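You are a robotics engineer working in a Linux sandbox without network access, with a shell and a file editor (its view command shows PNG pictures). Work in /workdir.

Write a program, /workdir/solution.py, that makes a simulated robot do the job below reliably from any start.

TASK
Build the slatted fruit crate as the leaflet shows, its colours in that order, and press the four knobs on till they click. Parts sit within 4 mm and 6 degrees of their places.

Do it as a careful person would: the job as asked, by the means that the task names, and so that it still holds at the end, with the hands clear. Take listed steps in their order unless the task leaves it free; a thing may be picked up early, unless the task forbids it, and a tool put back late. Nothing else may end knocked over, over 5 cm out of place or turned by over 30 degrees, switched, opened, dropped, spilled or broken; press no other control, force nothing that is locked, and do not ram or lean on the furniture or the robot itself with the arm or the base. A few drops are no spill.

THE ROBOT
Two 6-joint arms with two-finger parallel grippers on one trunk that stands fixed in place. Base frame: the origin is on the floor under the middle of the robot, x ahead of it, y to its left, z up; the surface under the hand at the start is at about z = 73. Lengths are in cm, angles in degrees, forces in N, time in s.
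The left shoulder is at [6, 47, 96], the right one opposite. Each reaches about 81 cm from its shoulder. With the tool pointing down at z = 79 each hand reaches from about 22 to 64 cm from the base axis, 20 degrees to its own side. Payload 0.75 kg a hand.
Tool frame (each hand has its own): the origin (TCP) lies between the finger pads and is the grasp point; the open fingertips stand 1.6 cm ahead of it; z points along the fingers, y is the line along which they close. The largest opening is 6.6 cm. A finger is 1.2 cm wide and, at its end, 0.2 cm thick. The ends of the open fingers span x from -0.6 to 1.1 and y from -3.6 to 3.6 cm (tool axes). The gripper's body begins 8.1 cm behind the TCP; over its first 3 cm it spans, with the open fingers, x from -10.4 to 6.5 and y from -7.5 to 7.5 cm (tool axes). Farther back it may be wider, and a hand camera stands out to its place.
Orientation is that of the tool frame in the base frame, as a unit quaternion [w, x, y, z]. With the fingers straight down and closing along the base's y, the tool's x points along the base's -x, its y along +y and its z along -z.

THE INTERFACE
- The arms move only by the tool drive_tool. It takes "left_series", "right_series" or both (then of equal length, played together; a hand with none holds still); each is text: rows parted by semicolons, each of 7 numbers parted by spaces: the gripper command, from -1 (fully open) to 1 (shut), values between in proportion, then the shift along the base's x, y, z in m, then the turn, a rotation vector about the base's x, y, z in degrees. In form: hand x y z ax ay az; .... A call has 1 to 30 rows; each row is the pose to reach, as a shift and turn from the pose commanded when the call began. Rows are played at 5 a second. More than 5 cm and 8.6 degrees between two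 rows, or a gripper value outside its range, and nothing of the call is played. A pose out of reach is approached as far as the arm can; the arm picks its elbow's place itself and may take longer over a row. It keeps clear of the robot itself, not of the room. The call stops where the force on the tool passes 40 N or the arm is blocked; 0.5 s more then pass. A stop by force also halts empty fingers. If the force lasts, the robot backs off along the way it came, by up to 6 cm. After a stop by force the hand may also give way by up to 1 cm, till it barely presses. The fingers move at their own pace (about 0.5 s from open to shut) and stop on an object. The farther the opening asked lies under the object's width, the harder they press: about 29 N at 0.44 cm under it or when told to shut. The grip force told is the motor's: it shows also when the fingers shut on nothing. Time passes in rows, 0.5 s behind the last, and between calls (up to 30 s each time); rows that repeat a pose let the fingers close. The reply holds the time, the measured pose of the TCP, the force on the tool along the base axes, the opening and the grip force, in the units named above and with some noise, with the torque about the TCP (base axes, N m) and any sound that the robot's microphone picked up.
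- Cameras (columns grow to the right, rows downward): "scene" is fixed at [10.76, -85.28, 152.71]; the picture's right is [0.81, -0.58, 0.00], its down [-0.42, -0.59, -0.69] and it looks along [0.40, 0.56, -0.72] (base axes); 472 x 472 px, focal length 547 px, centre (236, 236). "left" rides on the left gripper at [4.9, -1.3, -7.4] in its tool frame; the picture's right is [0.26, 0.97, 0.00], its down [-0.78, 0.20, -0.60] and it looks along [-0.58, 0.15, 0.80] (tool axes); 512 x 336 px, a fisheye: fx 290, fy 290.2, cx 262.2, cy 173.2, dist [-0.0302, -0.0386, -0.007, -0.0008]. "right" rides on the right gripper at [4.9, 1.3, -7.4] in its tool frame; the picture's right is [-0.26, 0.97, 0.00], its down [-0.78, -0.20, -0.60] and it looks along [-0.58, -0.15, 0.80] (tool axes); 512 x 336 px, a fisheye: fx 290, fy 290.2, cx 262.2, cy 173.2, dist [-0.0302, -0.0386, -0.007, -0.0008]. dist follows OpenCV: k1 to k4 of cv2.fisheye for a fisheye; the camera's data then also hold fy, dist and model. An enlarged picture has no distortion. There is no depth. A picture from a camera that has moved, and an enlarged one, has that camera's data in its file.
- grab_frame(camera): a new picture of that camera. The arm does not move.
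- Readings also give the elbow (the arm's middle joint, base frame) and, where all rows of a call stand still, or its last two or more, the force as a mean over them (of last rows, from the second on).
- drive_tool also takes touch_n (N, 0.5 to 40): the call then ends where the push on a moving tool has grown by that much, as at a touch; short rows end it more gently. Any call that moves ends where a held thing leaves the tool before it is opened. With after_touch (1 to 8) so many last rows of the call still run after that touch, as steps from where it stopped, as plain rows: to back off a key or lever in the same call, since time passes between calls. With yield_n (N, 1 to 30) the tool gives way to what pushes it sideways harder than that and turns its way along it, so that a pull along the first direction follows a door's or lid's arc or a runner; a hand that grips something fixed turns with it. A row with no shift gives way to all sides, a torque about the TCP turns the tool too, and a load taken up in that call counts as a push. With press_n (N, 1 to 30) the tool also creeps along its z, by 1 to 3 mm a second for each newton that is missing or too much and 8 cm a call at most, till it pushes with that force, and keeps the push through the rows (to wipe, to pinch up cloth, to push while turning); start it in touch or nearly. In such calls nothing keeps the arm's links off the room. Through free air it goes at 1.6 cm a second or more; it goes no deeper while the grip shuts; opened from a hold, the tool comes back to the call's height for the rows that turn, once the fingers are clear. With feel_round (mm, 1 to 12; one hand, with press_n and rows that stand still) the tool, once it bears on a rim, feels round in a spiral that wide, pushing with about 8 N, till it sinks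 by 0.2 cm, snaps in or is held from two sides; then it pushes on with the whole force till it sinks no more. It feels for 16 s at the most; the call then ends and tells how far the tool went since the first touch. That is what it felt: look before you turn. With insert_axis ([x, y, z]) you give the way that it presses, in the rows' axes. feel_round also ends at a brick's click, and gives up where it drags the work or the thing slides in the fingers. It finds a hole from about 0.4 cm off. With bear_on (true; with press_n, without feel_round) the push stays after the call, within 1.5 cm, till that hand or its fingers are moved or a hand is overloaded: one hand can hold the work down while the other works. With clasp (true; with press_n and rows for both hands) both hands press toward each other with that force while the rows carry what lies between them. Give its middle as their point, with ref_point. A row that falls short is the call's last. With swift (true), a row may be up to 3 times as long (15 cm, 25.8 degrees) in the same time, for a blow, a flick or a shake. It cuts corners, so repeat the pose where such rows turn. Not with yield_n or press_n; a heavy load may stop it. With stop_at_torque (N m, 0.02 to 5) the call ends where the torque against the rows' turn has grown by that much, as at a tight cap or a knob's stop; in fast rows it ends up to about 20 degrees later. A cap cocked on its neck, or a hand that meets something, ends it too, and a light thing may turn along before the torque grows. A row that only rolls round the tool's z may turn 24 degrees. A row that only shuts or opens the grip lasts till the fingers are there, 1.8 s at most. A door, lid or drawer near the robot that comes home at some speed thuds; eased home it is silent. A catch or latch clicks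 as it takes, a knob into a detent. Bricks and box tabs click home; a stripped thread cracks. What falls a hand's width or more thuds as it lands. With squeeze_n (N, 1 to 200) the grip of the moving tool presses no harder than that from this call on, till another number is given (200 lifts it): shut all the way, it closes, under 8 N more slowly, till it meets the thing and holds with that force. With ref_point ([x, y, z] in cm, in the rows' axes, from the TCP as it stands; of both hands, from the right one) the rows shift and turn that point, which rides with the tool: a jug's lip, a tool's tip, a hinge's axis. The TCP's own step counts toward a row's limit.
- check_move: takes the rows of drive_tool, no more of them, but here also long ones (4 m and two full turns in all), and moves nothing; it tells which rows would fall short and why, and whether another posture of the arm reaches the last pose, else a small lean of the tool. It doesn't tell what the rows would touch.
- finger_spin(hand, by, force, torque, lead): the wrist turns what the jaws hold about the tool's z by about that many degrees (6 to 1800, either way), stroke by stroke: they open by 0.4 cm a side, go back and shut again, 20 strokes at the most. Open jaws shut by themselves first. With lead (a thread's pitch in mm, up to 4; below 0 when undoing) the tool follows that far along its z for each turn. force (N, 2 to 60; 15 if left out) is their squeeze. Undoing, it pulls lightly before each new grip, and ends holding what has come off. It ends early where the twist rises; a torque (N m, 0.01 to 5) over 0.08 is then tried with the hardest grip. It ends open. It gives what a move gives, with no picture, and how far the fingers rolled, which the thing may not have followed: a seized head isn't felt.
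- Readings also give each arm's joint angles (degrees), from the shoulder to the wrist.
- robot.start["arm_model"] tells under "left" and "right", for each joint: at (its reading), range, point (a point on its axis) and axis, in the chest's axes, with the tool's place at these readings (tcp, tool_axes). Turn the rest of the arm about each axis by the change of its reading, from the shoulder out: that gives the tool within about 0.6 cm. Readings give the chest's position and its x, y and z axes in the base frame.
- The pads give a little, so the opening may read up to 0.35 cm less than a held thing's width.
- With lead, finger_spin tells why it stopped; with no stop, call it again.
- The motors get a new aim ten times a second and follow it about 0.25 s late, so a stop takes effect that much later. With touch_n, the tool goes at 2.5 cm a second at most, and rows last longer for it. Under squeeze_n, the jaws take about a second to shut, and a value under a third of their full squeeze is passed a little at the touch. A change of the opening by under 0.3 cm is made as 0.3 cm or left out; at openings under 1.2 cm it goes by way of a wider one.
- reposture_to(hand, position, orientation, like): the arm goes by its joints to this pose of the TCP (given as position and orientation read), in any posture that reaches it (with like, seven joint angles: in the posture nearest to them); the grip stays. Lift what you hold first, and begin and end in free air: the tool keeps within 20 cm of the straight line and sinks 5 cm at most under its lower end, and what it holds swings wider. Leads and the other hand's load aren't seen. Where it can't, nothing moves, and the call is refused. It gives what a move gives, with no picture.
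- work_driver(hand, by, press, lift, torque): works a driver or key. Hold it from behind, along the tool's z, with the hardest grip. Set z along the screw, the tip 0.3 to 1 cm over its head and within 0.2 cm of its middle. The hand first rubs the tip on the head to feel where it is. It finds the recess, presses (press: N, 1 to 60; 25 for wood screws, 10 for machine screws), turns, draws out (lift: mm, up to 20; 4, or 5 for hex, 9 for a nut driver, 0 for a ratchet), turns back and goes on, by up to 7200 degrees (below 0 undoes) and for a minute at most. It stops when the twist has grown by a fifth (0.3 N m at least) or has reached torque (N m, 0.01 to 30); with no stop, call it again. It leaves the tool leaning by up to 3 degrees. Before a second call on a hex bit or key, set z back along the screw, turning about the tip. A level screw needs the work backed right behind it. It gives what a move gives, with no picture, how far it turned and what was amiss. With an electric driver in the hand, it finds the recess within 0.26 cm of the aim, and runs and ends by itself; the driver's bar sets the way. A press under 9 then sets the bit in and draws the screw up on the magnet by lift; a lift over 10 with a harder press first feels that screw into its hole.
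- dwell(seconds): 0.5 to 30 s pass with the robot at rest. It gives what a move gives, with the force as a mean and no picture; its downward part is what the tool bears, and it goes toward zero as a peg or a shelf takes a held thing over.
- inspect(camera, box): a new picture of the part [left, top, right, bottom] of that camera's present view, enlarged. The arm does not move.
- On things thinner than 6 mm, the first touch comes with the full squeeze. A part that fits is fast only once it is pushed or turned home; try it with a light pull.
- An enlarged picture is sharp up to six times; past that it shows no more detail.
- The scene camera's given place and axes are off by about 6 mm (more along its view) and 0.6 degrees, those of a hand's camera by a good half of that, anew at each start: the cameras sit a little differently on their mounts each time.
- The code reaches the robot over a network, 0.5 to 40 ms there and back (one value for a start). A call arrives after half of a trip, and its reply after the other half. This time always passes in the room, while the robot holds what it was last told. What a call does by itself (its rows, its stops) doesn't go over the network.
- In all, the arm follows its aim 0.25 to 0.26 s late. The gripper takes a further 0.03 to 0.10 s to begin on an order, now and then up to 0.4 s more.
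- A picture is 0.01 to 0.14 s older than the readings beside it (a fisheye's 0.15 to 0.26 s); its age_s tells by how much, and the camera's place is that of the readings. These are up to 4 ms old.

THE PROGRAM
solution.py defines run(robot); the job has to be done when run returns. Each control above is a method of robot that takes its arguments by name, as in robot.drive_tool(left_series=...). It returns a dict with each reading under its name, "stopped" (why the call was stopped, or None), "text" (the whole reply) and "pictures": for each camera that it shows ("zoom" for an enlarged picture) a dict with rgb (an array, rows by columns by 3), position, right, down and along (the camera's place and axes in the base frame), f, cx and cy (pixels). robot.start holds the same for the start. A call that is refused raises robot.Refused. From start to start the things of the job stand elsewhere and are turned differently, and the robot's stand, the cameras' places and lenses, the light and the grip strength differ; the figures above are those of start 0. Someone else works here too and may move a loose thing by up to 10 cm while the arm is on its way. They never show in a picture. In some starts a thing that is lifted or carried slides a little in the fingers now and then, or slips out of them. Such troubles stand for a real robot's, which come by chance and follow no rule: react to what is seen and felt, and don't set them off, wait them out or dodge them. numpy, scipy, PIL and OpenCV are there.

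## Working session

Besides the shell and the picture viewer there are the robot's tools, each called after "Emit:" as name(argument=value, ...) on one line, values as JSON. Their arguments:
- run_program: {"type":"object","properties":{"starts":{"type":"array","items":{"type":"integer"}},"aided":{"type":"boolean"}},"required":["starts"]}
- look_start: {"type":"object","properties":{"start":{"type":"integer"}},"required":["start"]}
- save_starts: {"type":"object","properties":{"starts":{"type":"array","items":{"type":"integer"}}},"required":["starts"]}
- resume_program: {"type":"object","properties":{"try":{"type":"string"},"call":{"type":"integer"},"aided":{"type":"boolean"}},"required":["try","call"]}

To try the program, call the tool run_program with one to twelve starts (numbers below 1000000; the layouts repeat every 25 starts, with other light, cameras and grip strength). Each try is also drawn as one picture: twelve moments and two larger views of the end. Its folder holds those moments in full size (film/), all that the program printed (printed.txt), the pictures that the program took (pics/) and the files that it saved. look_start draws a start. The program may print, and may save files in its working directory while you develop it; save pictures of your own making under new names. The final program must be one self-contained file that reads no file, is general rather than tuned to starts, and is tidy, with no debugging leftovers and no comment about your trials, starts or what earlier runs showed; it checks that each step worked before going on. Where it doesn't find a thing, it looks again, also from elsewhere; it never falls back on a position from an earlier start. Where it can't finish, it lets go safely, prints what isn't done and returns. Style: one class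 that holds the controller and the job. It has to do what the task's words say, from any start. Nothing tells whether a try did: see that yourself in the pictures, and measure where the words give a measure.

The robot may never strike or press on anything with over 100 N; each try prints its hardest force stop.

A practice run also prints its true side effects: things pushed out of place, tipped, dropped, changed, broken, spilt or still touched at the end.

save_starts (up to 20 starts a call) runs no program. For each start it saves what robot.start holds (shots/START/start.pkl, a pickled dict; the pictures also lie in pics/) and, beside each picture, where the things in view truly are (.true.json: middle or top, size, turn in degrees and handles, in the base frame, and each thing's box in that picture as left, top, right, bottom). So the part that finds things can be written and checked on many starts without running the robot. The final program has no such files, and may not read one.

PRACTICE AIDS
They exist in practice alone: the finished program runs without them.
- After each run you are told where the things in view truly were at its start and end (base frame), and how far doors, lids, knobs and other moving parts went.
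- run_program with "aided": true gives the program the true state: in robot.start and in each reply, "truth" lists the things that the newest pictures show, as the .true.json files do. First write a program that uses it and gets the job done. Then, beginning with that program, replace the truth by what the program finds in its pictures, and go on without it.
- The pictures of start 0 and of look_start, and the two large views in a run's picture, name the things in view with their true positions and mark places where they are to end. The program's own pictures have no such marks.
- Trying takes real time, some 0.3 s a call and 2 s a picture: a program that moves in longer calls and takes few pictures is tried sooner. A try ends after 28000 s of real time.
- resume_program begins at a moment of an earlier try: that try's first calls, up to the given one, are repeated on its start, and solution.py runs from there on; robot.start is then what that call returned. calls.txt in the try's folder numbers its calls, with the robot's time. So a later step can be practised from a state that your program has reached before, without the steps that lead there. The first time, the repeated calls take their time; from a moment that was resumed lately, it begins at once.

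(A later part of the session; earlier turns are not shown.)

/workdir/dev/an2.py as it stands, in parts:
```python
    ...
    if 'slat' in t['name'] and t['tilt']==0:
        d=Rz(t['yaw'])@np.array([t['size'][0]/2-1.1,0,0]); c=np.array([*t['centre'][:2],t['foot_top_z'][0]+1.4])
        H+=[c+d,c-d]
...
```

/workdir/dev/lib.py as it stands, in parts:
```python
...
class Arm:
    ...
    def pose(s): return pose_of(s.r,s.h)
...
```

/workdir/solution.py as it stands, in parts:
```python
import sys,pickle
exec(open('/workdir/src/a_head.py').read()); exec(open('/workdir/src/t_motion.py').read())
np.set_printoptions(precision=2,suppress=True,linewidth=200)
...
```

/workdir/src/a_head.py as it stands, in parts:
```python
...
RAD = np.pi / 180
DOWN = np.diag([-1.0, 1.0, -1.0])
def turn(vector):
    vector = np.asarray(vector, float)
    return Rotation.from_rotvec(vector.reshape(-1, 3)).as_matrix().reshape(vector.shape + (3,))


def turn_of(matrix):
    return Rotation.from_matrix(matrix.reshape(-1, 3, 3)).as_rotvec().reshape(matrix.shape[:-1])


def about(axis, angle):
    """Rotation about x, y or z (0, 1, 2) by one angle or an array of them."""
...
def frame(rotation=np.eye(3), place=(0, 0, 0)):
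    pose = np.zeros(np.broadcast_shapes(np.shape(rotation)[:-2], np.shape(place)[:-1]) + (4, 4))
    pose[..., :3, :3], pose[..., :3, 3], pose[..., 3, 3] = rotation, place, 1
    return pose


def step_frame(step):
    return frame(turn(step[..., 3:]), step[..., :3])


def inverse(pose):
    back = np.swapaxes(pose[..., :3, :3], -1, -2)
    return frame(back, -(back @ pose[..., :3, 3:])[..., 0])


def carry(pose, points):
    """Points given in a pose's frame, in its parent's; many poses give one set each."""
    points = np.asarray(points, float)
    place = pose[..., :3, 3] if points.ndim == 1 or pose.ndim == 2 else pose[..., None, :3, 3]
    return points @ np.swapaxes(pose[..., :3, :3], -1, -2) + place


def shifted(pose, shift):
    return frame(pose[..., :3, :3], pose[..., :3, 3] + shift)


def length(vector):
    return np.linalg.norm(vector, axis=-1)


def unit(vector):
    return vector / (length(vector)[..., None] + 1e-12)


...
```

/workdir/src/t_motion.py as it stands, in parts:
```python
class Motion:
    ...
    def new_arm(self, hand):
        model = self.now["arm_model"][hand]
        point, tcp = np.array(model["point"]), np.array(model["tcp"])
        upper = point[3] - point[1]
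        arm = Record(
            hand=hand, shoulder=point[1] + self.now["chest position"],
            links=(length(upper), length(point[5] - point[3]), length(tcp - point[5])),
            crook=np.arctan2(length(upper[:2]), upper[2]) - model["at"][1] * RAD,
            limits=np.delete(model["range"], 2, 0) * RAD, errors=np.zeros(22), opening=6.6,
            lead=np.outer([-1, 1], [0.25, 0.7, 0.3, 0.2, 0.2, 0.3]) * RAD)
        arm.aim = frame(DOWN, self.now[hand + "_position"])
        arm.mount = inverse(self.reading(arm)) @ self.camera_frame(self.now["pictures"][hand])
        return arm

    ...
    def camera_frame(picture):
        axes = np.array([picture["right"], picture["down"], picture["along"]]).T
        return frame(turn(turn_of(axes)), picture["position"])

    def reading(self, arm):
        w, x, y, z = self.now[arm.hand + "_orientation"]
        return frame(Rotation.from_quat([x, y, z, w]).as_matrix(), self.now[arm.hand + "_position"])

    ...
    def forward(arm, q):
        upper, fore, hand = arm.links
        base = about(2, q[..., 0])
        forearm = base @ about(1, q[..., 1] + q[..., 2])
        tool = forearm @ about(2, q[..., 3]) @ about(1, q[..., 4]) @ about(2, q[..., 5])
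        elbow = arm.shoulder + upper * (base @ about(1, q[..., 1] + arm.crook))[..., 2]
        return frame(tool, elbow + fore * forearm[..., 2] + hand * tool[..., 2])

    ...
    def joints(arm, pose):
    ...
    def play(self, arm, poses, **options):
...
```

View /tmp/m.png

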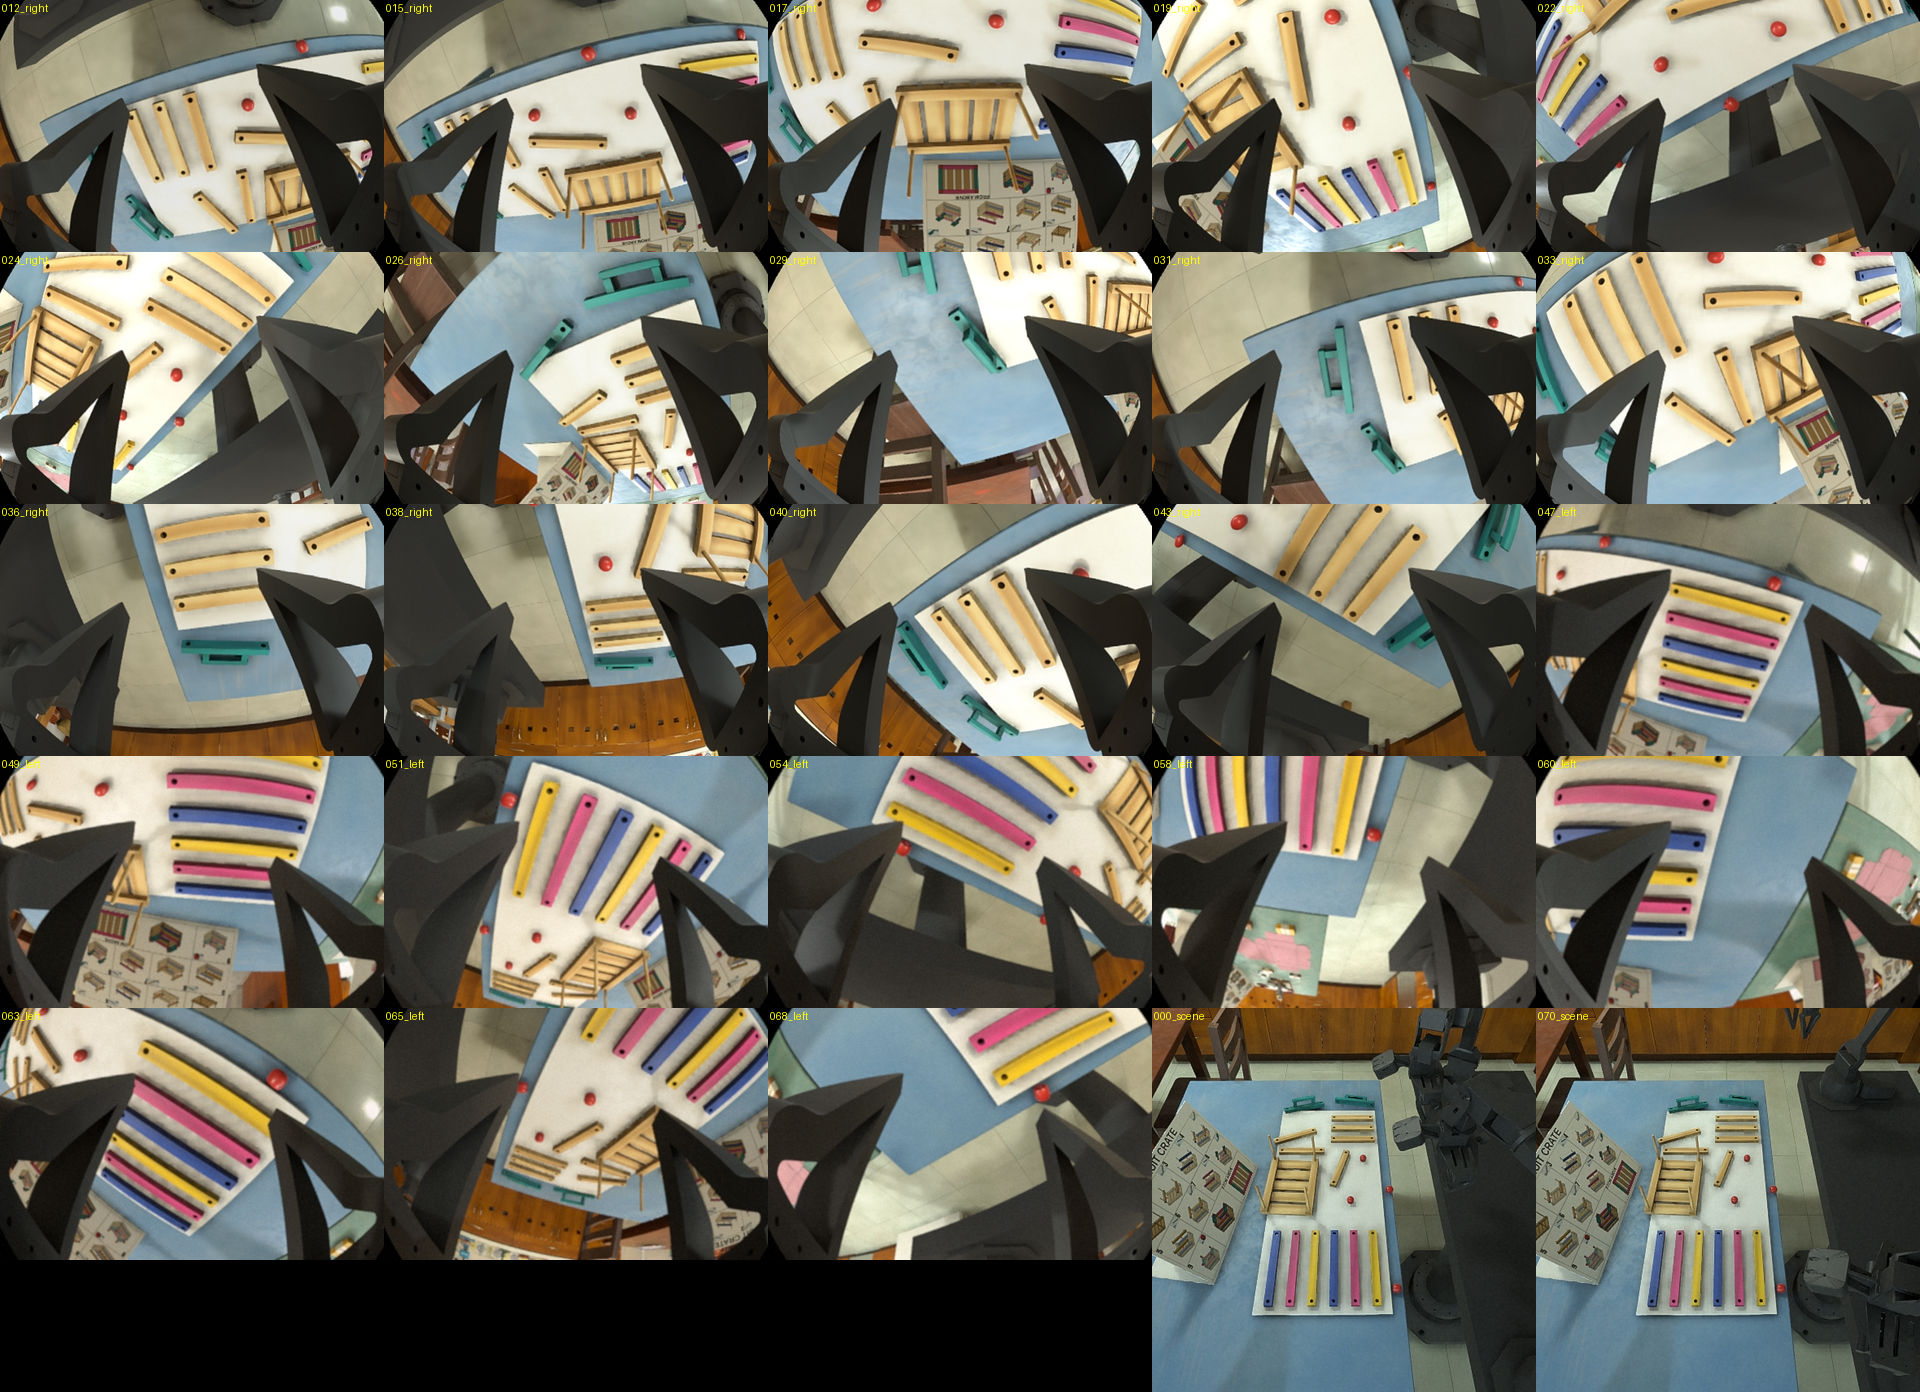

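```bash
cd /workdir; cat > dev/cal1.py <<'EOF'
import sys,pickle,types,time
exec(open('/workdir/src/a_head.py').read()); exec(open('/workdir/src/t_motion.py').read())
np.set_printoptions(precision=2,suppress=True,linewidth=200)
MAT=73.9
def bent(angle,dist):
    s=angle*angle
    return angle*(1+s*(dist[0]+s*(dist[1]+s*(dist[2]+s*dist[3]))))
def pixels(view,points):
    local=carry(inverse(view.pose),points); side=length(local[...,:2])+1e-9
    angle=np.minimum(np.arctan2(side,local[...,2]),1.35)
    radius=np.tan(angle) if view.dist is None else bent(angle,view.dist)
    return local[...,:2]*(radius/side)[...,None]*view.focal+view.centre
def rays(view,px):
    flat=(px-view.centre)/view.focal; radius=length(flat); table=np.linspace(0,1.35,400)
    angle=np.arctan(radius) if view.dist is None else np.interp(radius,bent(table,view.dist),table)
    return np.concatenate([unit(flat)*np.sin(angle)[...,None],np.cos(angle)[...,None]],-1)
def on_plane(pose,ray,z):
    d=ray@pose[:3,:3].T; return pose[:3,3]+d*((z-pose[2,3])/np.minimum(d[...,2],-1e-3))[...,None]
class C(Motion):
    def view(self,picture,arm):
        v=Record(rgb=picture['rgb'],arm=arm,given=self.camera_frame(picture),dist=picture.get('dist'),focal=np.array([picture['f'],picture.get('fy') or picture['f']]),centre=np.array([picture['cx'],picture['cy']]))
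        v.pose=v.given
        if arm: v.q=self.joints(arm,v.given@inverse(arm.mount))
        return v
    def holes(self,view):
        value=cv2.GaussianBlur(view.rgb.max(2).astype(np.float32),(0,0),0.6)
        around=cv2.morphologyEx(value,cv2.MORPH_CLOSE,cv2.getStructuringElement(cv2.MORPH_ELLIPSE,(21,21)))
        dark=(around-value)/(around+10)
        count,label,stats,centres=cv2.connectedComponentsWithStats((dark>0.42).astype(np.uint8))
        found=[]
        for k in range(1,count):
            x,y,w,h,area=stats[k]
            if area<7 or max(w,h)>21 or area<0.5*w*h or min(x,y)<4 or x+w>value.shape[1]-4 or y+h>value.shape[0]-4: continue
            box=np.s_[y-3:y+h+3,x-3:x+w+3]
            near=cv2.dilate(np.uint8(label[box]==k),np.ones((3,3)))
            ring=view.rgb[box][cv2.dilate(near,np.ones((3,3)))>near].astype(float)
            if np.percentile(1-ring.min(1)/(ring.max(1)+1),30)<0.25 or np.percentile(ring.max(1),15)<50: continue
            m=cv2.moments(np.clip((dark[box]-0.2)/0.4,0,1)*near)
            px=np.array([x-3+m['m10']/m['m00'],y-3+m['m01']/m['m00']])
            spot=on_plane(view.pose,rays(view,px),MAT+1.4)
            rim=pixels(view,spot+0.48*np.array([[1,0,0],[0,1,0]]))-px
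            size=area/(np.pi*abs(np.linalg.det(rim))+1e-9)
            if 0.35<size<1.9 and 15<spot[0]<80 and -75<spot[1]<50: found.append(px)
        view.px=np.reshape(found,(-1,2))
        return rays(view,view.px)
    def true_tool(self,arm,q,e):
        a,b=np.sin(q[...,1]+arm.crook),np.sin(q[...,1]+q[...,2])
        fz=about(1,q[...,1]+q[...,2]); wr=fz@about(2,q[...,3]); tz=(wr@about(1,q[...,4]))[...,2]
        lever=np.cross(tz,[0,0,-1.])
        t3=b*3.7+0.8*tz[...,0]; t2=t3+a*6.7
        load=np.stack([0*a,t2-5,t3-3,0.8*(lever*fz[...,2]).sum(-1),0.8*(lever*wr[...,1]).sum(-1),0*a],-1)
        return step_frame(e[12:18])@self.forward(arm,q+e[:6]+load*np.r_[0,e[18:22],0])
    def calibrate(self,views,use=1):
        arms=[self.arms['right'],self.arms['left']]
        for v in views: v.holes=self.holes(v)
        marks=np.zeros((0,3))
        for v in views:
            if v.arm is None:
                for p in on_plane(v.pose,v.holes,MAT+1.4):
                    if not len(marks) or length(marks-p).min()>1: marks=np.vstack([marks,p])
        grid=turn(np.array(list(itertools.product(*[np.arange(-7,7.1,1.)]*2,np.arange(-6,6.1,2))))*RAD)
        for v in views:
            if v.arm and len(v.holes):
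                seen=unit(carry(inverse(v.given),marks))
                miss=2-2*(v.holes@np.swapaxes(grid,1,2)@seen.T).max(2)
                v.pose=v.given@frame(grid[np.argmax(np.exp(-miss/(2*(1.0*RAD)**2)).sum(1))])
        spread=np.r_[np.array([1,1,1,2,2,2])*RAD,[.4]*3,[.6*RAD]*3,[.5]*3,[.2*RAD*use+1e-6]*3,[.15*RAD,.15*RAD,1*RAD,1*RAD]]
        spread=np.r_[spread,spread,[.8]*3,[.7*RAD]*3]
        x=np.zeros(50)
        groups=[[v for v in views if v.arm is a] for a in arms+[None]]; views=sum(groups,[])
        qs=[np.array([v.q for v in g]) for g in groups[:2]]; given=np.array([v.given for v in groups[2]]); eye=given[0]
        def poses(x):
            e=x[:50]*spread
            return np.concatenate([self.true_tool(a,q,f)@a.mount@step_frame(f[6:12]) for a,q,f in zip(arms,qs,(e[:22],e[22:44]))]+[eye@step_frame(e[44:])@inverse(eye)@given])
        for rnd,(gate,scale) in enumerate(((1.5,2),(1.0,1),(0.7,0.4),(0.35,0.3))):
            obs=[]
            for k,v in enumerate(views):
                if not len(v.holes) or (rnd==0 and v.arm and len(v.holes)<5): continue
                for ray in v.holes:
                    off=length(np.cross(carry(inverse(v.pose),marks),ray))
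                    if off.min()<gate: obs.append((k,off.argmin(),*ray))
                    elif rnd==2 and off.min()>2: marks=np.vstack([marks,on_plane(v.pose,ray,MAT+1.4)]); obs.append((k,len(marks)-1,*ray))
            obs=np.array(obs); k,j,ray=obs[:,0].astype(int),obs[:,1].astype(int),obs[:,2:]
            keep=np.bincount(j,minlength=len(marks))>=3; ok=keep[j]; k,j,ray=k[ok],(np.cumsum(keep)-1)[j[ok]],ray[ok]; marks=marks[keep]
            focal=np.array([min(v.focal[0],900) for v in views])[k,None]
            def misfit(y):
                P=poses(y)[k]; M=y[50:].reshape(-1,3)
                d=unit(np.einsum('nji,nj->ni',P[:,:3,:3],M[j]-P[:,:3,3]))
                return np.r_[((d-ray)*focal).ravel(),0.15*y[:50],(M[:,2]-MAT-1.4)*0.1]
            r=least_squares(misfit,np.r_[x,marks.ravel()],loss='cauchy' if rnd else 'soft_l1',f_scale=scale,max_nfev=25,ftol=1e-4)
            x,marks=r.x[:50],r.x[50:].reshape(-1,3)
            for v,P in zip(views,poses(x)): v.pose=P
            res=length(r.fun[:3*len(k)].reshape(-1,3))
        nr=len(groups[0]); nl=nr+len(groups[1])
        print(' marks',len(marks),'obs',[(int(s.sum()),round(float(np.median(res[s])),2),round(float(np.percentile(res[s],90)),2)) for s in (k<nr,(k>=nr)&(k<nl),k>=nl)],'blobs',[sum(len(v.holes) for v in g) for g in groups])
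        e=x*spread
        for f in (e[:22],e[22:44]): print('  dq',f[:6]/RAD,'mount',f[6:9],f[9:12]/RAD,'base',f[12:15],f[15:18]/RAD,'sag',f[18:]/RAD)
        return marks
if __name__=='__main__':
  for s in sys.argv[1:]:
    st,out=pickle.load(open(f'/workdir/runs/009_start{s}/survey.pkl','rb'))
    m=C(types.SimpleNamespace(start=st))
    for h,a in m.arms.items():
        Ms=[]
        for o in out:
            if o['cam']==h: m.now=o['now']; Ms.append(inverse(m.reading(a))@m.camera_frame(o['pic']))
        Ms=np.array(Ms); a.mount=frame(turn(turn_of(Ms[:,:3,:3].mean(0))),Ms[:,:3,3].mean(0))
    views=[m.view(o['pic'],m.arms.get(o['cam'])) for o in out[:-1]]
    t=time.time(); print('start',s); marks=m.calibrate(views)
    H=np.array([np.r_[t['centre'][:2],t['foot_top_z'][0]+1.4]+sg*about(2,t['yaw']*RAD)[:,0]*(t['size'][0]/2-1.1) for t in st['truth'] if 'slat' in t['name'] and t['tilt']==0 for sg in (-1,1)])
    d=marks[:,None]-H; d=d[np.arange(len(marks)),length(d).argmin(1)]; d=d[length(d)<1.5]
    print('  vs truth',len(d),d.mean(0),d.std(0),'t %.1f'%(time.time()-t))
EOF
python dev/cal1.py 0 2 3 5 6 8 9 11
```

```text
start 0
 marks 29 obs [(141, 0.26, 0.67), (60, 0.18, 0.97), (22, 0.15, 0.44)] blobs [160, 61, 24]
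  dq [ 0.31 -0.01  0.31  1.28 -0.24 -3.87] mount [ 0.1   0.5  -0.11] [ 0.15  0.01 -0.25] base [-0.16 -0.44  0.14] [-0.11  0.2  -0.01] sag [-0.    0.09 -0.4  -0.22]
  dq [-0.54  0.17  0.18  3.46  1.27 -0.81] mount [ 0.14 -0.    0.21] [-0.31  0.16 -0.01] base [ 0.1   0.96 -0.45] [ 0.64 -0.37 -0.03] sag [-0.03  0.18  0.64  0.29]
  vs truth 28 [-0.24  0.4  -0.03] [0.33 0.19 0.11] t 2.6
start 2
 marks 28 obs [(109, 0.37, 1.0), (68, 0.24, 1.77), (25, 0.08, 0.27)] blobs [122, 73, 28]
  dq [-0.22  0.77  0.17 -0.08 -0.23  0.72] mount [0.62 0.41 0.06] [-0.31 -0.11 -0.1 ] base [ 0.41 -0.49  0.01] [-0.33 -0.33  0.03] sag [-0.01  0.08  0.43  0.24]
  dq [-0.73 -0.24 -0.04  0.66 -1.97 -2.57] mount [-0.06 -0.39  0.29] [0.13 0.29 0.01] base [-0.29  0.74  0.71] [0.39 0.1  0.02] sag [-0.01  0.72  2.78  1.09]
  vs truth 27 [-0.06 -0.16 -0.14] [0.1  0.08 0.17] t 2.4
start 3
 marks 24 obs [(86, 0.34, 0.89), (57, 0.21, 0.84), (21, 0.11, 0.22)] blobs [122, 62, 27]
  dq [-0.3   0.21 -0.33  0.24  2.59  2.01] mount [ 0.25 -0.07  0.48] [ 0.11 -0.42 -0.15] base [ 0.67 -0.42  0.03] [-0.19 -0.07  0.04] sag [0.05 0.02 0.25 0.41]
  dq [-0.84 -0.13 -0.95  1.76 -0.04  3.49] mount [ 0.44 -0.29  0.93] [-0.02 -0.55 -0.2 ] base [-0.4   0.36  0.16] [0.29 0.12 0.02] sag [-0.02  0.41  1.79  1.4 ]
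  vs truth 22 [ 0.09 -0.2  -0.09] [0.13 0.08 0.07] t 2.3
start 5
 marks 30 obs [(129, 0.31, 0.94), (56, 0.21, 0.64), (30, 0.11, 0.25)] blobs [152, 63, 31]
  dq [-1.6   0.23 -0.04  4.22  0.67  0.03] mount [ 0.41  0.22 -0.06] [-0.17 -0.2  -0.23] base [ 0.06 -0.78  0.4 ] [-0.   -0.03 -0.04] sag [ 0.06 -0.05  0.73  0.33]
  dq [ 0.1   0.24 -0.64 -2.89 -1.53 -0.37] mount [-0.36 -0.22  0.76] [-0.16  0.19  0.17] base [-0.21  0.43  0.36] [ 0.02 -0.09  0.04] sag [0.05 0.08 1.15 0.97]
  vs truth 24 [ 0.02 -0.74 -0.16] [0.2  0.17 0.1 ] t 2.4
start 6
 marks 29 obs [(132, 0.33, 1.62), (71, 0.22, 0.41), (27, 0.12, 0.2)] blobs [175, 75, 31]
  dq [ 1.05 -0.7   0.66 -1.41 -1.18  2.87] mount [ 0.05  0.56 -0.69] [ 0.04 -0.24  0.03] base [-0.06 -0.32 -0.23] [0.   0.23 0.02] sag [ 0.04  0.05 -0.34 -0.1 ]
  dq [-0.04 -0.39 -0.18  0.25  1.47  0.18] mount [-0.25  0.18  0.36] [0.36 0.26 0.28] base [ 0.56  0.13 -0.06] [ 0.05  0.07 -0.06] sag [ 0.01  0.49  0.83 -0.15]
  vs truth 26 [ 0.4  -0.08  0.04] [0.13 0.12 0.07] t 2.5
start 8
 marks 28 obs [(141, 0.39, 0.81), (70, 0.23, 0.95), (24, 0.12, 0.41)] blobs [164, 82, 26]
  dq [-0.11 -0.28 -0.21  0.95 -0.97  1.39] mount [ 0.08  0.14 -0.04] [-0.19 -0.31 -0.1 ] base [ 0.03 -0.39 -0.56] [-0.13 -0.03 -0.01] sag [-0.01  0.1  -0.48  0.24]
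  dq [ 0.38 -0.66 -0.41 -1.62  1.17 -2.03] mount [-0.05 -0.47  0.56] [-0.41  0.23 -0.  ] base [0.11 0.52 0.38] [0.12 0.15 0.01] sag [0.05 0.14 1.4  1.5 ]
  vs truth 28 [0.45 0.07 0.02] [0.15 0.09 0.18] t 2.4
start 9
 marks 23 obs [(80, 0.34, 0.74), (61, 0.31, 1.03), (18, 0.12, 0.47)] blobs [111, 74, 21]
  dq [ 0.58 -0.34 -0.2  -2.09  0.16  1.46] mount [-0.1   0.03 -1.02] [ 0.12 -0.08  0.11] base [-0.44 -0.92 -0.46] [-0.63  0.35 -0.04] sag [ 0.    0.06 -0.38  0.66]
  dq [ 1.13  0.55 -0.16 -3.8  -0.63 -1.99] mount [ 0.09 -0.24  0.86] [ 0.03 -0.19 -0.37] base [0.41 0.65 0.84] [ 0.18 -0.35 -0.  ] sag [-0.04  0.03  1.3   1.17]
  vs truth 22 [ 0.21 -0.16  0.03] [0.08 0.11 0.07] t 2.6
start 11
 marks 25 obs [(125, 0.52, 1.52), (58, 0.16, 0.99), (22, 0.15, 0.36)] blobs [179, 63, 27]
  dq [ 0.3  -0.14 -0.37 -0.27 -0.43 -0.63] mount [ 0.01  0.08 -0.26] [ 0.04  0.07 -0.02] base [-0.21 -0.4  -0.12] [-0.32  0.18 -0.02] sag [-0.01  0.24  0.11  0.37]
  dq [-0.2   0.48 -0.17  0.95 -1.69 -0.06] mount [0.08 0.12 0.09] [-0.06  0.26  0.16] base [0.16 0.67 0.56] [ 0.12 -0.33 -0.02] sag [-0.    0.2   0.76  0.89]
  vs truth 23 [ 0.43  0.32 -0.06] [0.14 0.15 0.08] t 2.1
```

```bash
cd /workdir; sed -i 's/^        return marks$/        self.obs=(views,k,j,ray,focal,x*spread,nr,nl)\n        return marks/' dev/cal1.py; cat > dev/cal2.py <<'EOF'
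import sys; sys.argv=sys.argv[:1]; __name__='x'
exec(open('/workdir/dev/cal1.py').read())
import io,contextlib
D={}
for s in (0,2,3,5,6,8,9,11):
    st,out=pickle.load(open(f'/workdir/runs/009_start{s}/survey.pkl','rb'))
    m=C(types.SimpleNamespace(start=st))
    for h,a in m.arms.items():
        Ms=[]
        for o in out:
            if o['cam']==h: m.now=o['now']; Ms.append(inverse(m.reading(a))@m.camera_frame(o['pic']))
        Ms=np.array(Ms); a.mount=frame(turn(turn_of(Ms[:,:3,:3].mean(0))),Ms[:,:3,3].mean(0))
        print(h,a.mount[:3,3],turn_of(a.mount[:3,:3])/RAD,Ms[:,:3,3].std(0),a.shoulder,np.array(a.links),a.crook/RAD)
    views=[m.view(o['pic'],m.arms.get(o['cam'])) for o in out[:-1]]
    with contextlib.redirect_stdout(io.StringIO()): marks=m.calibrate(views)
    views,k,j,ray,focal,e,nr,nl=m.obs
    for v in views: v.rgb=None
    D[s]=(m.arms,views,k,j,ray,focal,e,nr,nl,marks,st['truth'])
pickle.dump(D,open('/tmp/D.pkl','wb'))
EOF
python dev/cal2.py; cat > dev/cal3.py <<'EOF'
import sys; sys.argv=sys.argv[:1]; __name__='x'
exec(open('/workdir/dev/cal1.py').read())
D=pickle.load(open('/tmp/D.pkl','rb'))
def loads(arm,q):
    a,b=np.sin(q[...,1]+arm.crook),np.sin(q[...,1]+q[...,2])
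    fz=about(1,q[...,1]+q[...,2]); wr=fz@about(2,q[...,3]); T=wr@about(1,q[...,4])@about(2,q[...,5]); tz=T[...,2]
    lever=np.cross(tz,[0,0,-1.]); lx=np.cross(T[...,0],[0,0,-1.])
    t3=b*3.7+0.8*tz[...,0]; t2=t3+a*6.7
    return np.stack([0*a,t2-5,t3-3,0.8*(lever*fz[...,2]).sum(-1),0.8*(lever*wr[...,1]).sum(-1),0*a],-1),np.stack([0*a,0*a,0*a,(lx*fz[...,2]).sum(-1),(lx*wr[...,1]).sum(-1),(lx*tz).sum(-1)],-1)
G=dict(sag=(6,.5*RAD),side=(6,.3*RAD),links=(4,.3),gain=(6,.01),sin=(12,.5*RAD),focal=(2,.01),free=(6*14,1),sign=(6,.5*RAD),tilt=(3,.3*RAD),geo=(18,.3*RAD))
def fit(s,names,show=False):
    arms,views,k,j,ray,focal,e,nr,nl,marks,truth=D[s]; arm=arms['right']
    sel=(k<nr)|(k>=nl); k=k[sel].copy(); j=j[sel]; ray=ray[sel]; focal=focal[sel]; k[k>=nl]-=nl-nr
    q=np.array([v.q for v in views[:nr]]); SP=np.array([v.pose for v in views[nl:]]); L,Lx=loads(arm,q)
    sp=np.concatenate([np.array([1,1,1,2,2,2])*RAD,[.4]*3,[.6*RAD]*3,[.5]*3,[.8]*3,[.7*RAD]*3]+[np.full(*G[n]) for n in names]); N=len(sp)
    def parts(y):
        e=y[:N]*sp; g={n:np.zeros(G[n][0]) for n in G}; i=21
        for n in names: g[n]=e[i:i+G[n][0]]; i+=G[n][0]
        return e,g
    def misfit(y):
        e,g=parts(y); a=Record(**vars(arm)); a.links=np.array(arm.links)+g['links'][:3]
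        qq=q+e[:6]+L*g['sag']+Lx*g['side']+(q-q.mean(0))*g['gain']+np.sin(q)*g['sin'][:6]+np.cos(q)*g['sin'][6:]+np.sign(L)*g['sign']
        F=Motion.forward(a,qq)
        if 'geo' in names:
            w=turn(g['geo'].reshape(6,3)); R=w[0]@about(2,qq[:,0])@w[1]; E=R@about(1,qq[:,1]+a.crook)@w[2]; Fo=E@about(1,qq[:,2]-a.crook)@w[3]; T=Fo@about(2,qq[:,3])@w[4]@about(1,qq[:,4])@w[5]
            F=frame(T@about(2,qq[:,5]),a.shoulder+a.links[0]*E[...,2]+a.links[1]*Fo[...,2]+a.links[2]*T[...,2])
        F=shifted(F,e[12:15]+g['links'][3]*about(2,q[:,0])[...,0])
        P=np.concatenate([frame(turn(g['tilt']))@F@arm.mount@step_frame(e[6:12])@step_frame(g['free'].reshape(-1,6)*[1,1,1,.03,.03,.03]),SP@step_frame(0*e[15:21])])
        P[nr:]=SP[0]@step_frame(e[15:21])@inverse(SP[0])@SP
        P=P[k]; M=y[N:].reshape(-1,3)
        d=np.einsum('nji,nj->ni',P[:,:3,:3],M[j]-P[:,:3,3]); d=unit(d); th=np.arccos(d[:,2]); th=th*(1+(k<nr)*(g['focal'][0]+g['focal'][1]*th**2))
        d=np.c_[unit(d[:,:2])*np.sin(th)[:,None],np.cos(th)]
        return np.r_[((d-ray)*focal).ravel(),0.15*y[:N],(M[:,2]-75.3)*.1,(M-marks).ravel()*.01]
    r=least_squares(misfit,np.r_[e[:15]/sp[:15],np.zeros(N-15),marks.ravel()],loss='soft_l1',f_scale=.3,max_nfev=30,ftol=1e-4)
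    res=length(r.fun[:3*len(k)].reshape(-1,3))[k<nr]
    if show: e,g=parts(r.x); print(s,'base',e[12:15],{n:g[n]/(RAD if n in('sag','side','sin','sign','tilt','geo') else .01 if n in('gain','focal') else 1) for n in names if n!='free'})
    return np.median(res)
if True:
  for names in ([],['free'],['sag'],['side'],['links'],['gain'],['sin'],['focal'],['sign'],['geo'],['focal','free']):
    print(names,np.array([fit(s,names) for s in D]))
EOF
python dev/cal3.py
```

```text
left [ 4.86 -1.3  -7.35] [-31.16 -23.97  72.43] [0.06 0.04 0.02] [ 6.   47.   95.99] [30.58 30.   19.97] 11.224283160377944
right [ 4.87  1.31 -7.38] [-25.68 -33.38 100.79] [0.04 0.05 0.02] [  6.   -47.    95.99] [30.59 30.   19.98] 11.225770909549556
left [ 4.89 -1.3  -7.32] [-31.18 -23.95  72.35] [0.07 0.06 0.01] [ 6.01 46.99 96.  ] [30.59 30.   19.97] 11.227226297624815
right [ 4.83  1.28 -7.37] [-25.69 -33.36 100.72] [0.06 0.06 0.01] [  6.01 -47.01  96.  ] [30.59 30.   19.97] 11.226315405881593
left [ 4.86 -1.26 -7.34] [-31.14 -23.98  72.45] [0.04 0.05 0.03] [ 6.01 47.02 95.99] [30.59 30.   19.98] 11.22545544941342
right [ 4.86  1.27 -7.37] [-25.68 -33.38 100.83] [0.04 0.04 0.02] [  6.01 -46.98  95.99] [30.59 30.01 19.97] 11.22412890947583
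left [ 4.84 -1.28 -7.35] [-31.14 -24.01  72.46] [0.04 0.05 0.02] [ 6.   47.   96.01] [30.59 30.   19.98] 11.231756239432336
right [ 4.87  1.29 -7.38] [-25.66 -33.4  100.82] [0.05 0.03 0.02] [  6.   -47.    96.01] [30.59 29.99 19.97] 11.2204893822167
left [ 4.89 -1.28 -7.33] [-31.17 -23.96  72.43] [0.06 0.06 0.02] [ 6.   47.   95.98] [30.58 30.01 19.98] 11.22522266974329
right [ 4.84  1.27 -7.36] [-25.68 -33.37 100.77] [0.05 0.04 0.01] [  6.   -47.    95.98] [30.58 30.   19.97] 11.225590900756908
left [ 4.85 -1.28 -7.34] [-31.19 -23.99  72.44] [0.05 0.04 0.02] [ 6.   47.01 96.  ] [30.59 30.   19.98] 11.221078148904907
right [ 4.88  1.29 -7.37] [-25.69 -33.38 100.82] [0.04 0.04 0.01] [  6.   -46.99  96.  ] [30.58 30.   19.98] 11.22667547813955
left [ 4.84 -1.27 -7.32] [-31.15 -24.01  72.43] [0.06 0.06 0.02] [ 6.01 47.   96.  ] [30.58 30.   19.98] 11.22620028080826
right [ 4.89  1.27 -7.37] [-25.7  -33.38 100.77] [0.04 0.04 0.01] [  6.01 -47.    96.  ] [30.58 30.   19.97] 11.221618157319849
left [ 4.85 -1.3  -7.34] [-31.12 -23.98  72.47] [0.05 0.05 0.02] [ 6.   47.01 96.01] [30.58 30.   19.97] 11.227487706722384
right [ 4.85  1.31 -7.38] [-25.67 -33.36 100.85] [0.04 0.05 0.02] [  6.   -46.99  96.01] [30.59 30.   19.97] 11.22345547055469
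[] [0.29 0.39 0.42 0.39 0.43 0.41 0.43 0.61]
['free'] [0.08 0.07 0.07 0.07 0.08 0.06 0.05 0.07]
['sag'] [0.28 0.36 0.4  0.37 0.48 0.38 0.36 0.51]
['side'] [0.3  0.38 0.34 0.4  0.44 0.4  0.35 0.52]
['links'] [0.28 0.32 0.37 0.37 0.44 0.38 0.38 0.56]
['gain'] [0.28 0.34 0.35 0.33 0.46 0.36 0.33 0.46]
['sin'] [0.29 0.27 0.34 0.32 0.38 0.28 0.25 0.42]
['focal'] [0.3  0.37 0.4  0.38 0.43 0.4  0.43 0.53]
['sign'] [0.31 0.37 0.39 0.37 0.49 0.37 0.31 0.54]
['geo'] [0.25 0.28 0.28 0.36 0.43 0.31 0.29 0.41]
['focal', 'free'] [0.09 0.08 0.07 0.07 0.08 0.07 0.05 0.07]
```

```bash
cd /workdir; cat > solution.py <<'EOF'
import sys,pickle
exec(open('/workdir/src/a_head.py').read()); exec(open('/workdir/src/t_motion.py').read())
np.set_printoptions(precision=2,suppress=True,linewidth=200)
def run(robot):
    m=Motion(robot); a=m.arms['right']; log=[]; L=m.arms['left']
    def q(): return m.joints(a,m.reading(a))
    def qc(): return m.joints(a,m.camera_frame(robot.grab_frame(camera='right')['pictures']['right'])@inverse(a.mount))
    def to(qc,hold=0,n=None,a=a):
        q0=m.joints(a,a.aim)
        P=m.forward(a,q0+(qc-q0)*np.linspace(0,1,21)[:,None])
        n=n or max(1,int(np.ceil(20*max(length(np.diff(P[:,:3,3],axis=0)).max()/4.5,length(turn_of(P[1:,:3,:3]@np.swapaxes(P[:-1,:3,:3],1,2))).max()/(8.2*RAD)))))
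        m.play(a,[m.forward(a,q0+(qc-q0)*i/n) for i in range(1,n+1)]+[m.forward(a,qc)]*hold)
    def rec(tag): log.append((tag,m.now['time'],m.joints(a,a.aim),q(),m.now['right_ft_force'],m.now['right_torque'],m.now['right_position']))
    to(m.joints(L,frame(about(2,-20*RAD)@DOWN,[26,40,110])),a=L)
    for xy,yaw in (([36,-24],0),([48,-12],90)):
        G=frame(about(2,yaw*RAD)@DOWN,[*xy,93]); q0=m.joints(a,G)
        to(m.joints(a,shifted(G,[-8,-10,8]))); to(q0); rec('arrive')
        for i in range(3): log.append(('cam',0,q0,qc()))
        for t in (.5,.5,1,2,4): m.now=robot.dwell(seconds=t); rec('dwell')
        for i in range(6): to(q0); rec('same')
        amp=np.array([1,2.2,1.2,1,1,1])*RAD
        for f in list(np.arange(.1,1.01,.1))+list(np.arange(.9,-1.01,-.1))+list(np.arange(-.8,.01,.2)):
            to(q0+amp*f); rec('loop')
        for i in range(2): to(q0); rec('same')
    pickle.dump(log,open('log.pkl','wb'))
EOF
```

```text
(no output)
```

Emit:
run_program(starts=[5])

```text
start 5: the program ran to its end; ended at 95 s after 107 calls; force stops 0; side effects: none; picture: runs/010_start5/film.png
truly, at the start (base frame, cm): crate floor middle [62.8, -11.9, 80.5], turned 87.0 degrees; short slat middle [47.1, -19.2, 74.6], turned -107.0 degrees; short slat middle [42.5, -32.6, 74.6], turned 0.0 degrees; long blue slat middle [65.5, 16.0, 74.6], turned -90.0 degrees; long blue slat middle [48.7, 16.0, 74.6], turned -90.0 degrees; short slat middle [42.5, -38.2, 74.6], turned 0.0 degrees; short slat middle [42.5, -43.8, 74.6], turned 0.0 degrees; long yellow slat middle [54.3, 16.0, 74.6], turned -90.0 degrees; long yellow slat middle [37.5, 16.0, 74.6], turned -90.0 degrees; short slat middle [60.5, -27.0, 74.6], turned 0.0 degrees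; short slat middle [63.3, -34.4, 74.6], turned -159.0 degrees; long pink slat middle [59.9, 16.0, 74.6], turned -90.0 degrees; long pink slat middle [43.1, 16.0, 74.6], turned -90.0 degrees; handle slat middle [41.0, -55.5, 74.0], turned -10.0 degrees; handle slat middle [61.1, -51.1, 76.0], turned 20.0 degrees; crate knob middle [31.8, 22.2, 74.1], turned -90.0 degrees
truly, at the end (base frame, cm): crate floor middle [62.8, -11.9, 80.5], turned 87.0 degrees; short slat middle [47.1, -19.2, 74.6], turned -107.0 degrees; short slat middle [42.5, -32.6, 74.6], turned 0.0 degrees; long blue slat middle [65.5, 16.0, 74.6], turned -90.0 degrees; long blue slat middle [48.7, 16.0, 74.6], turned -90.0 degrees; short slat middle [42.5, -38.2, 74.6], turned 0.0 degrees; short slat middle [42.5, -43.8, 74.6], turned 0.0 degrees; long yellow slat middle [54.3, 16.0, 74.6], turned -90.0 degrees; long yellow slat middle [37.5, 16.0, 74.6], turned -90.0 degrees; short slat middle [60.5, -27.0, 74.6], turned 0.0 degrees; short slat middle [63.3, -34.4, 74.6], turned -159.0 degrees; long pink slat middle [59.9, 16.0, 74.6], turned -90.0 degrees; long pink slat middle [43.1, 16.0, 74.6], turned -90.0 degrees; handle slat middle [41.0, -55.5, 74.0], turned -10.0 degrees; handle slat middle [61.1, -51.1, 76.0], turned 20.0 degrees; crate knob middle [31.8, 22.2, 74.1], turned -90.0 degrees
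```

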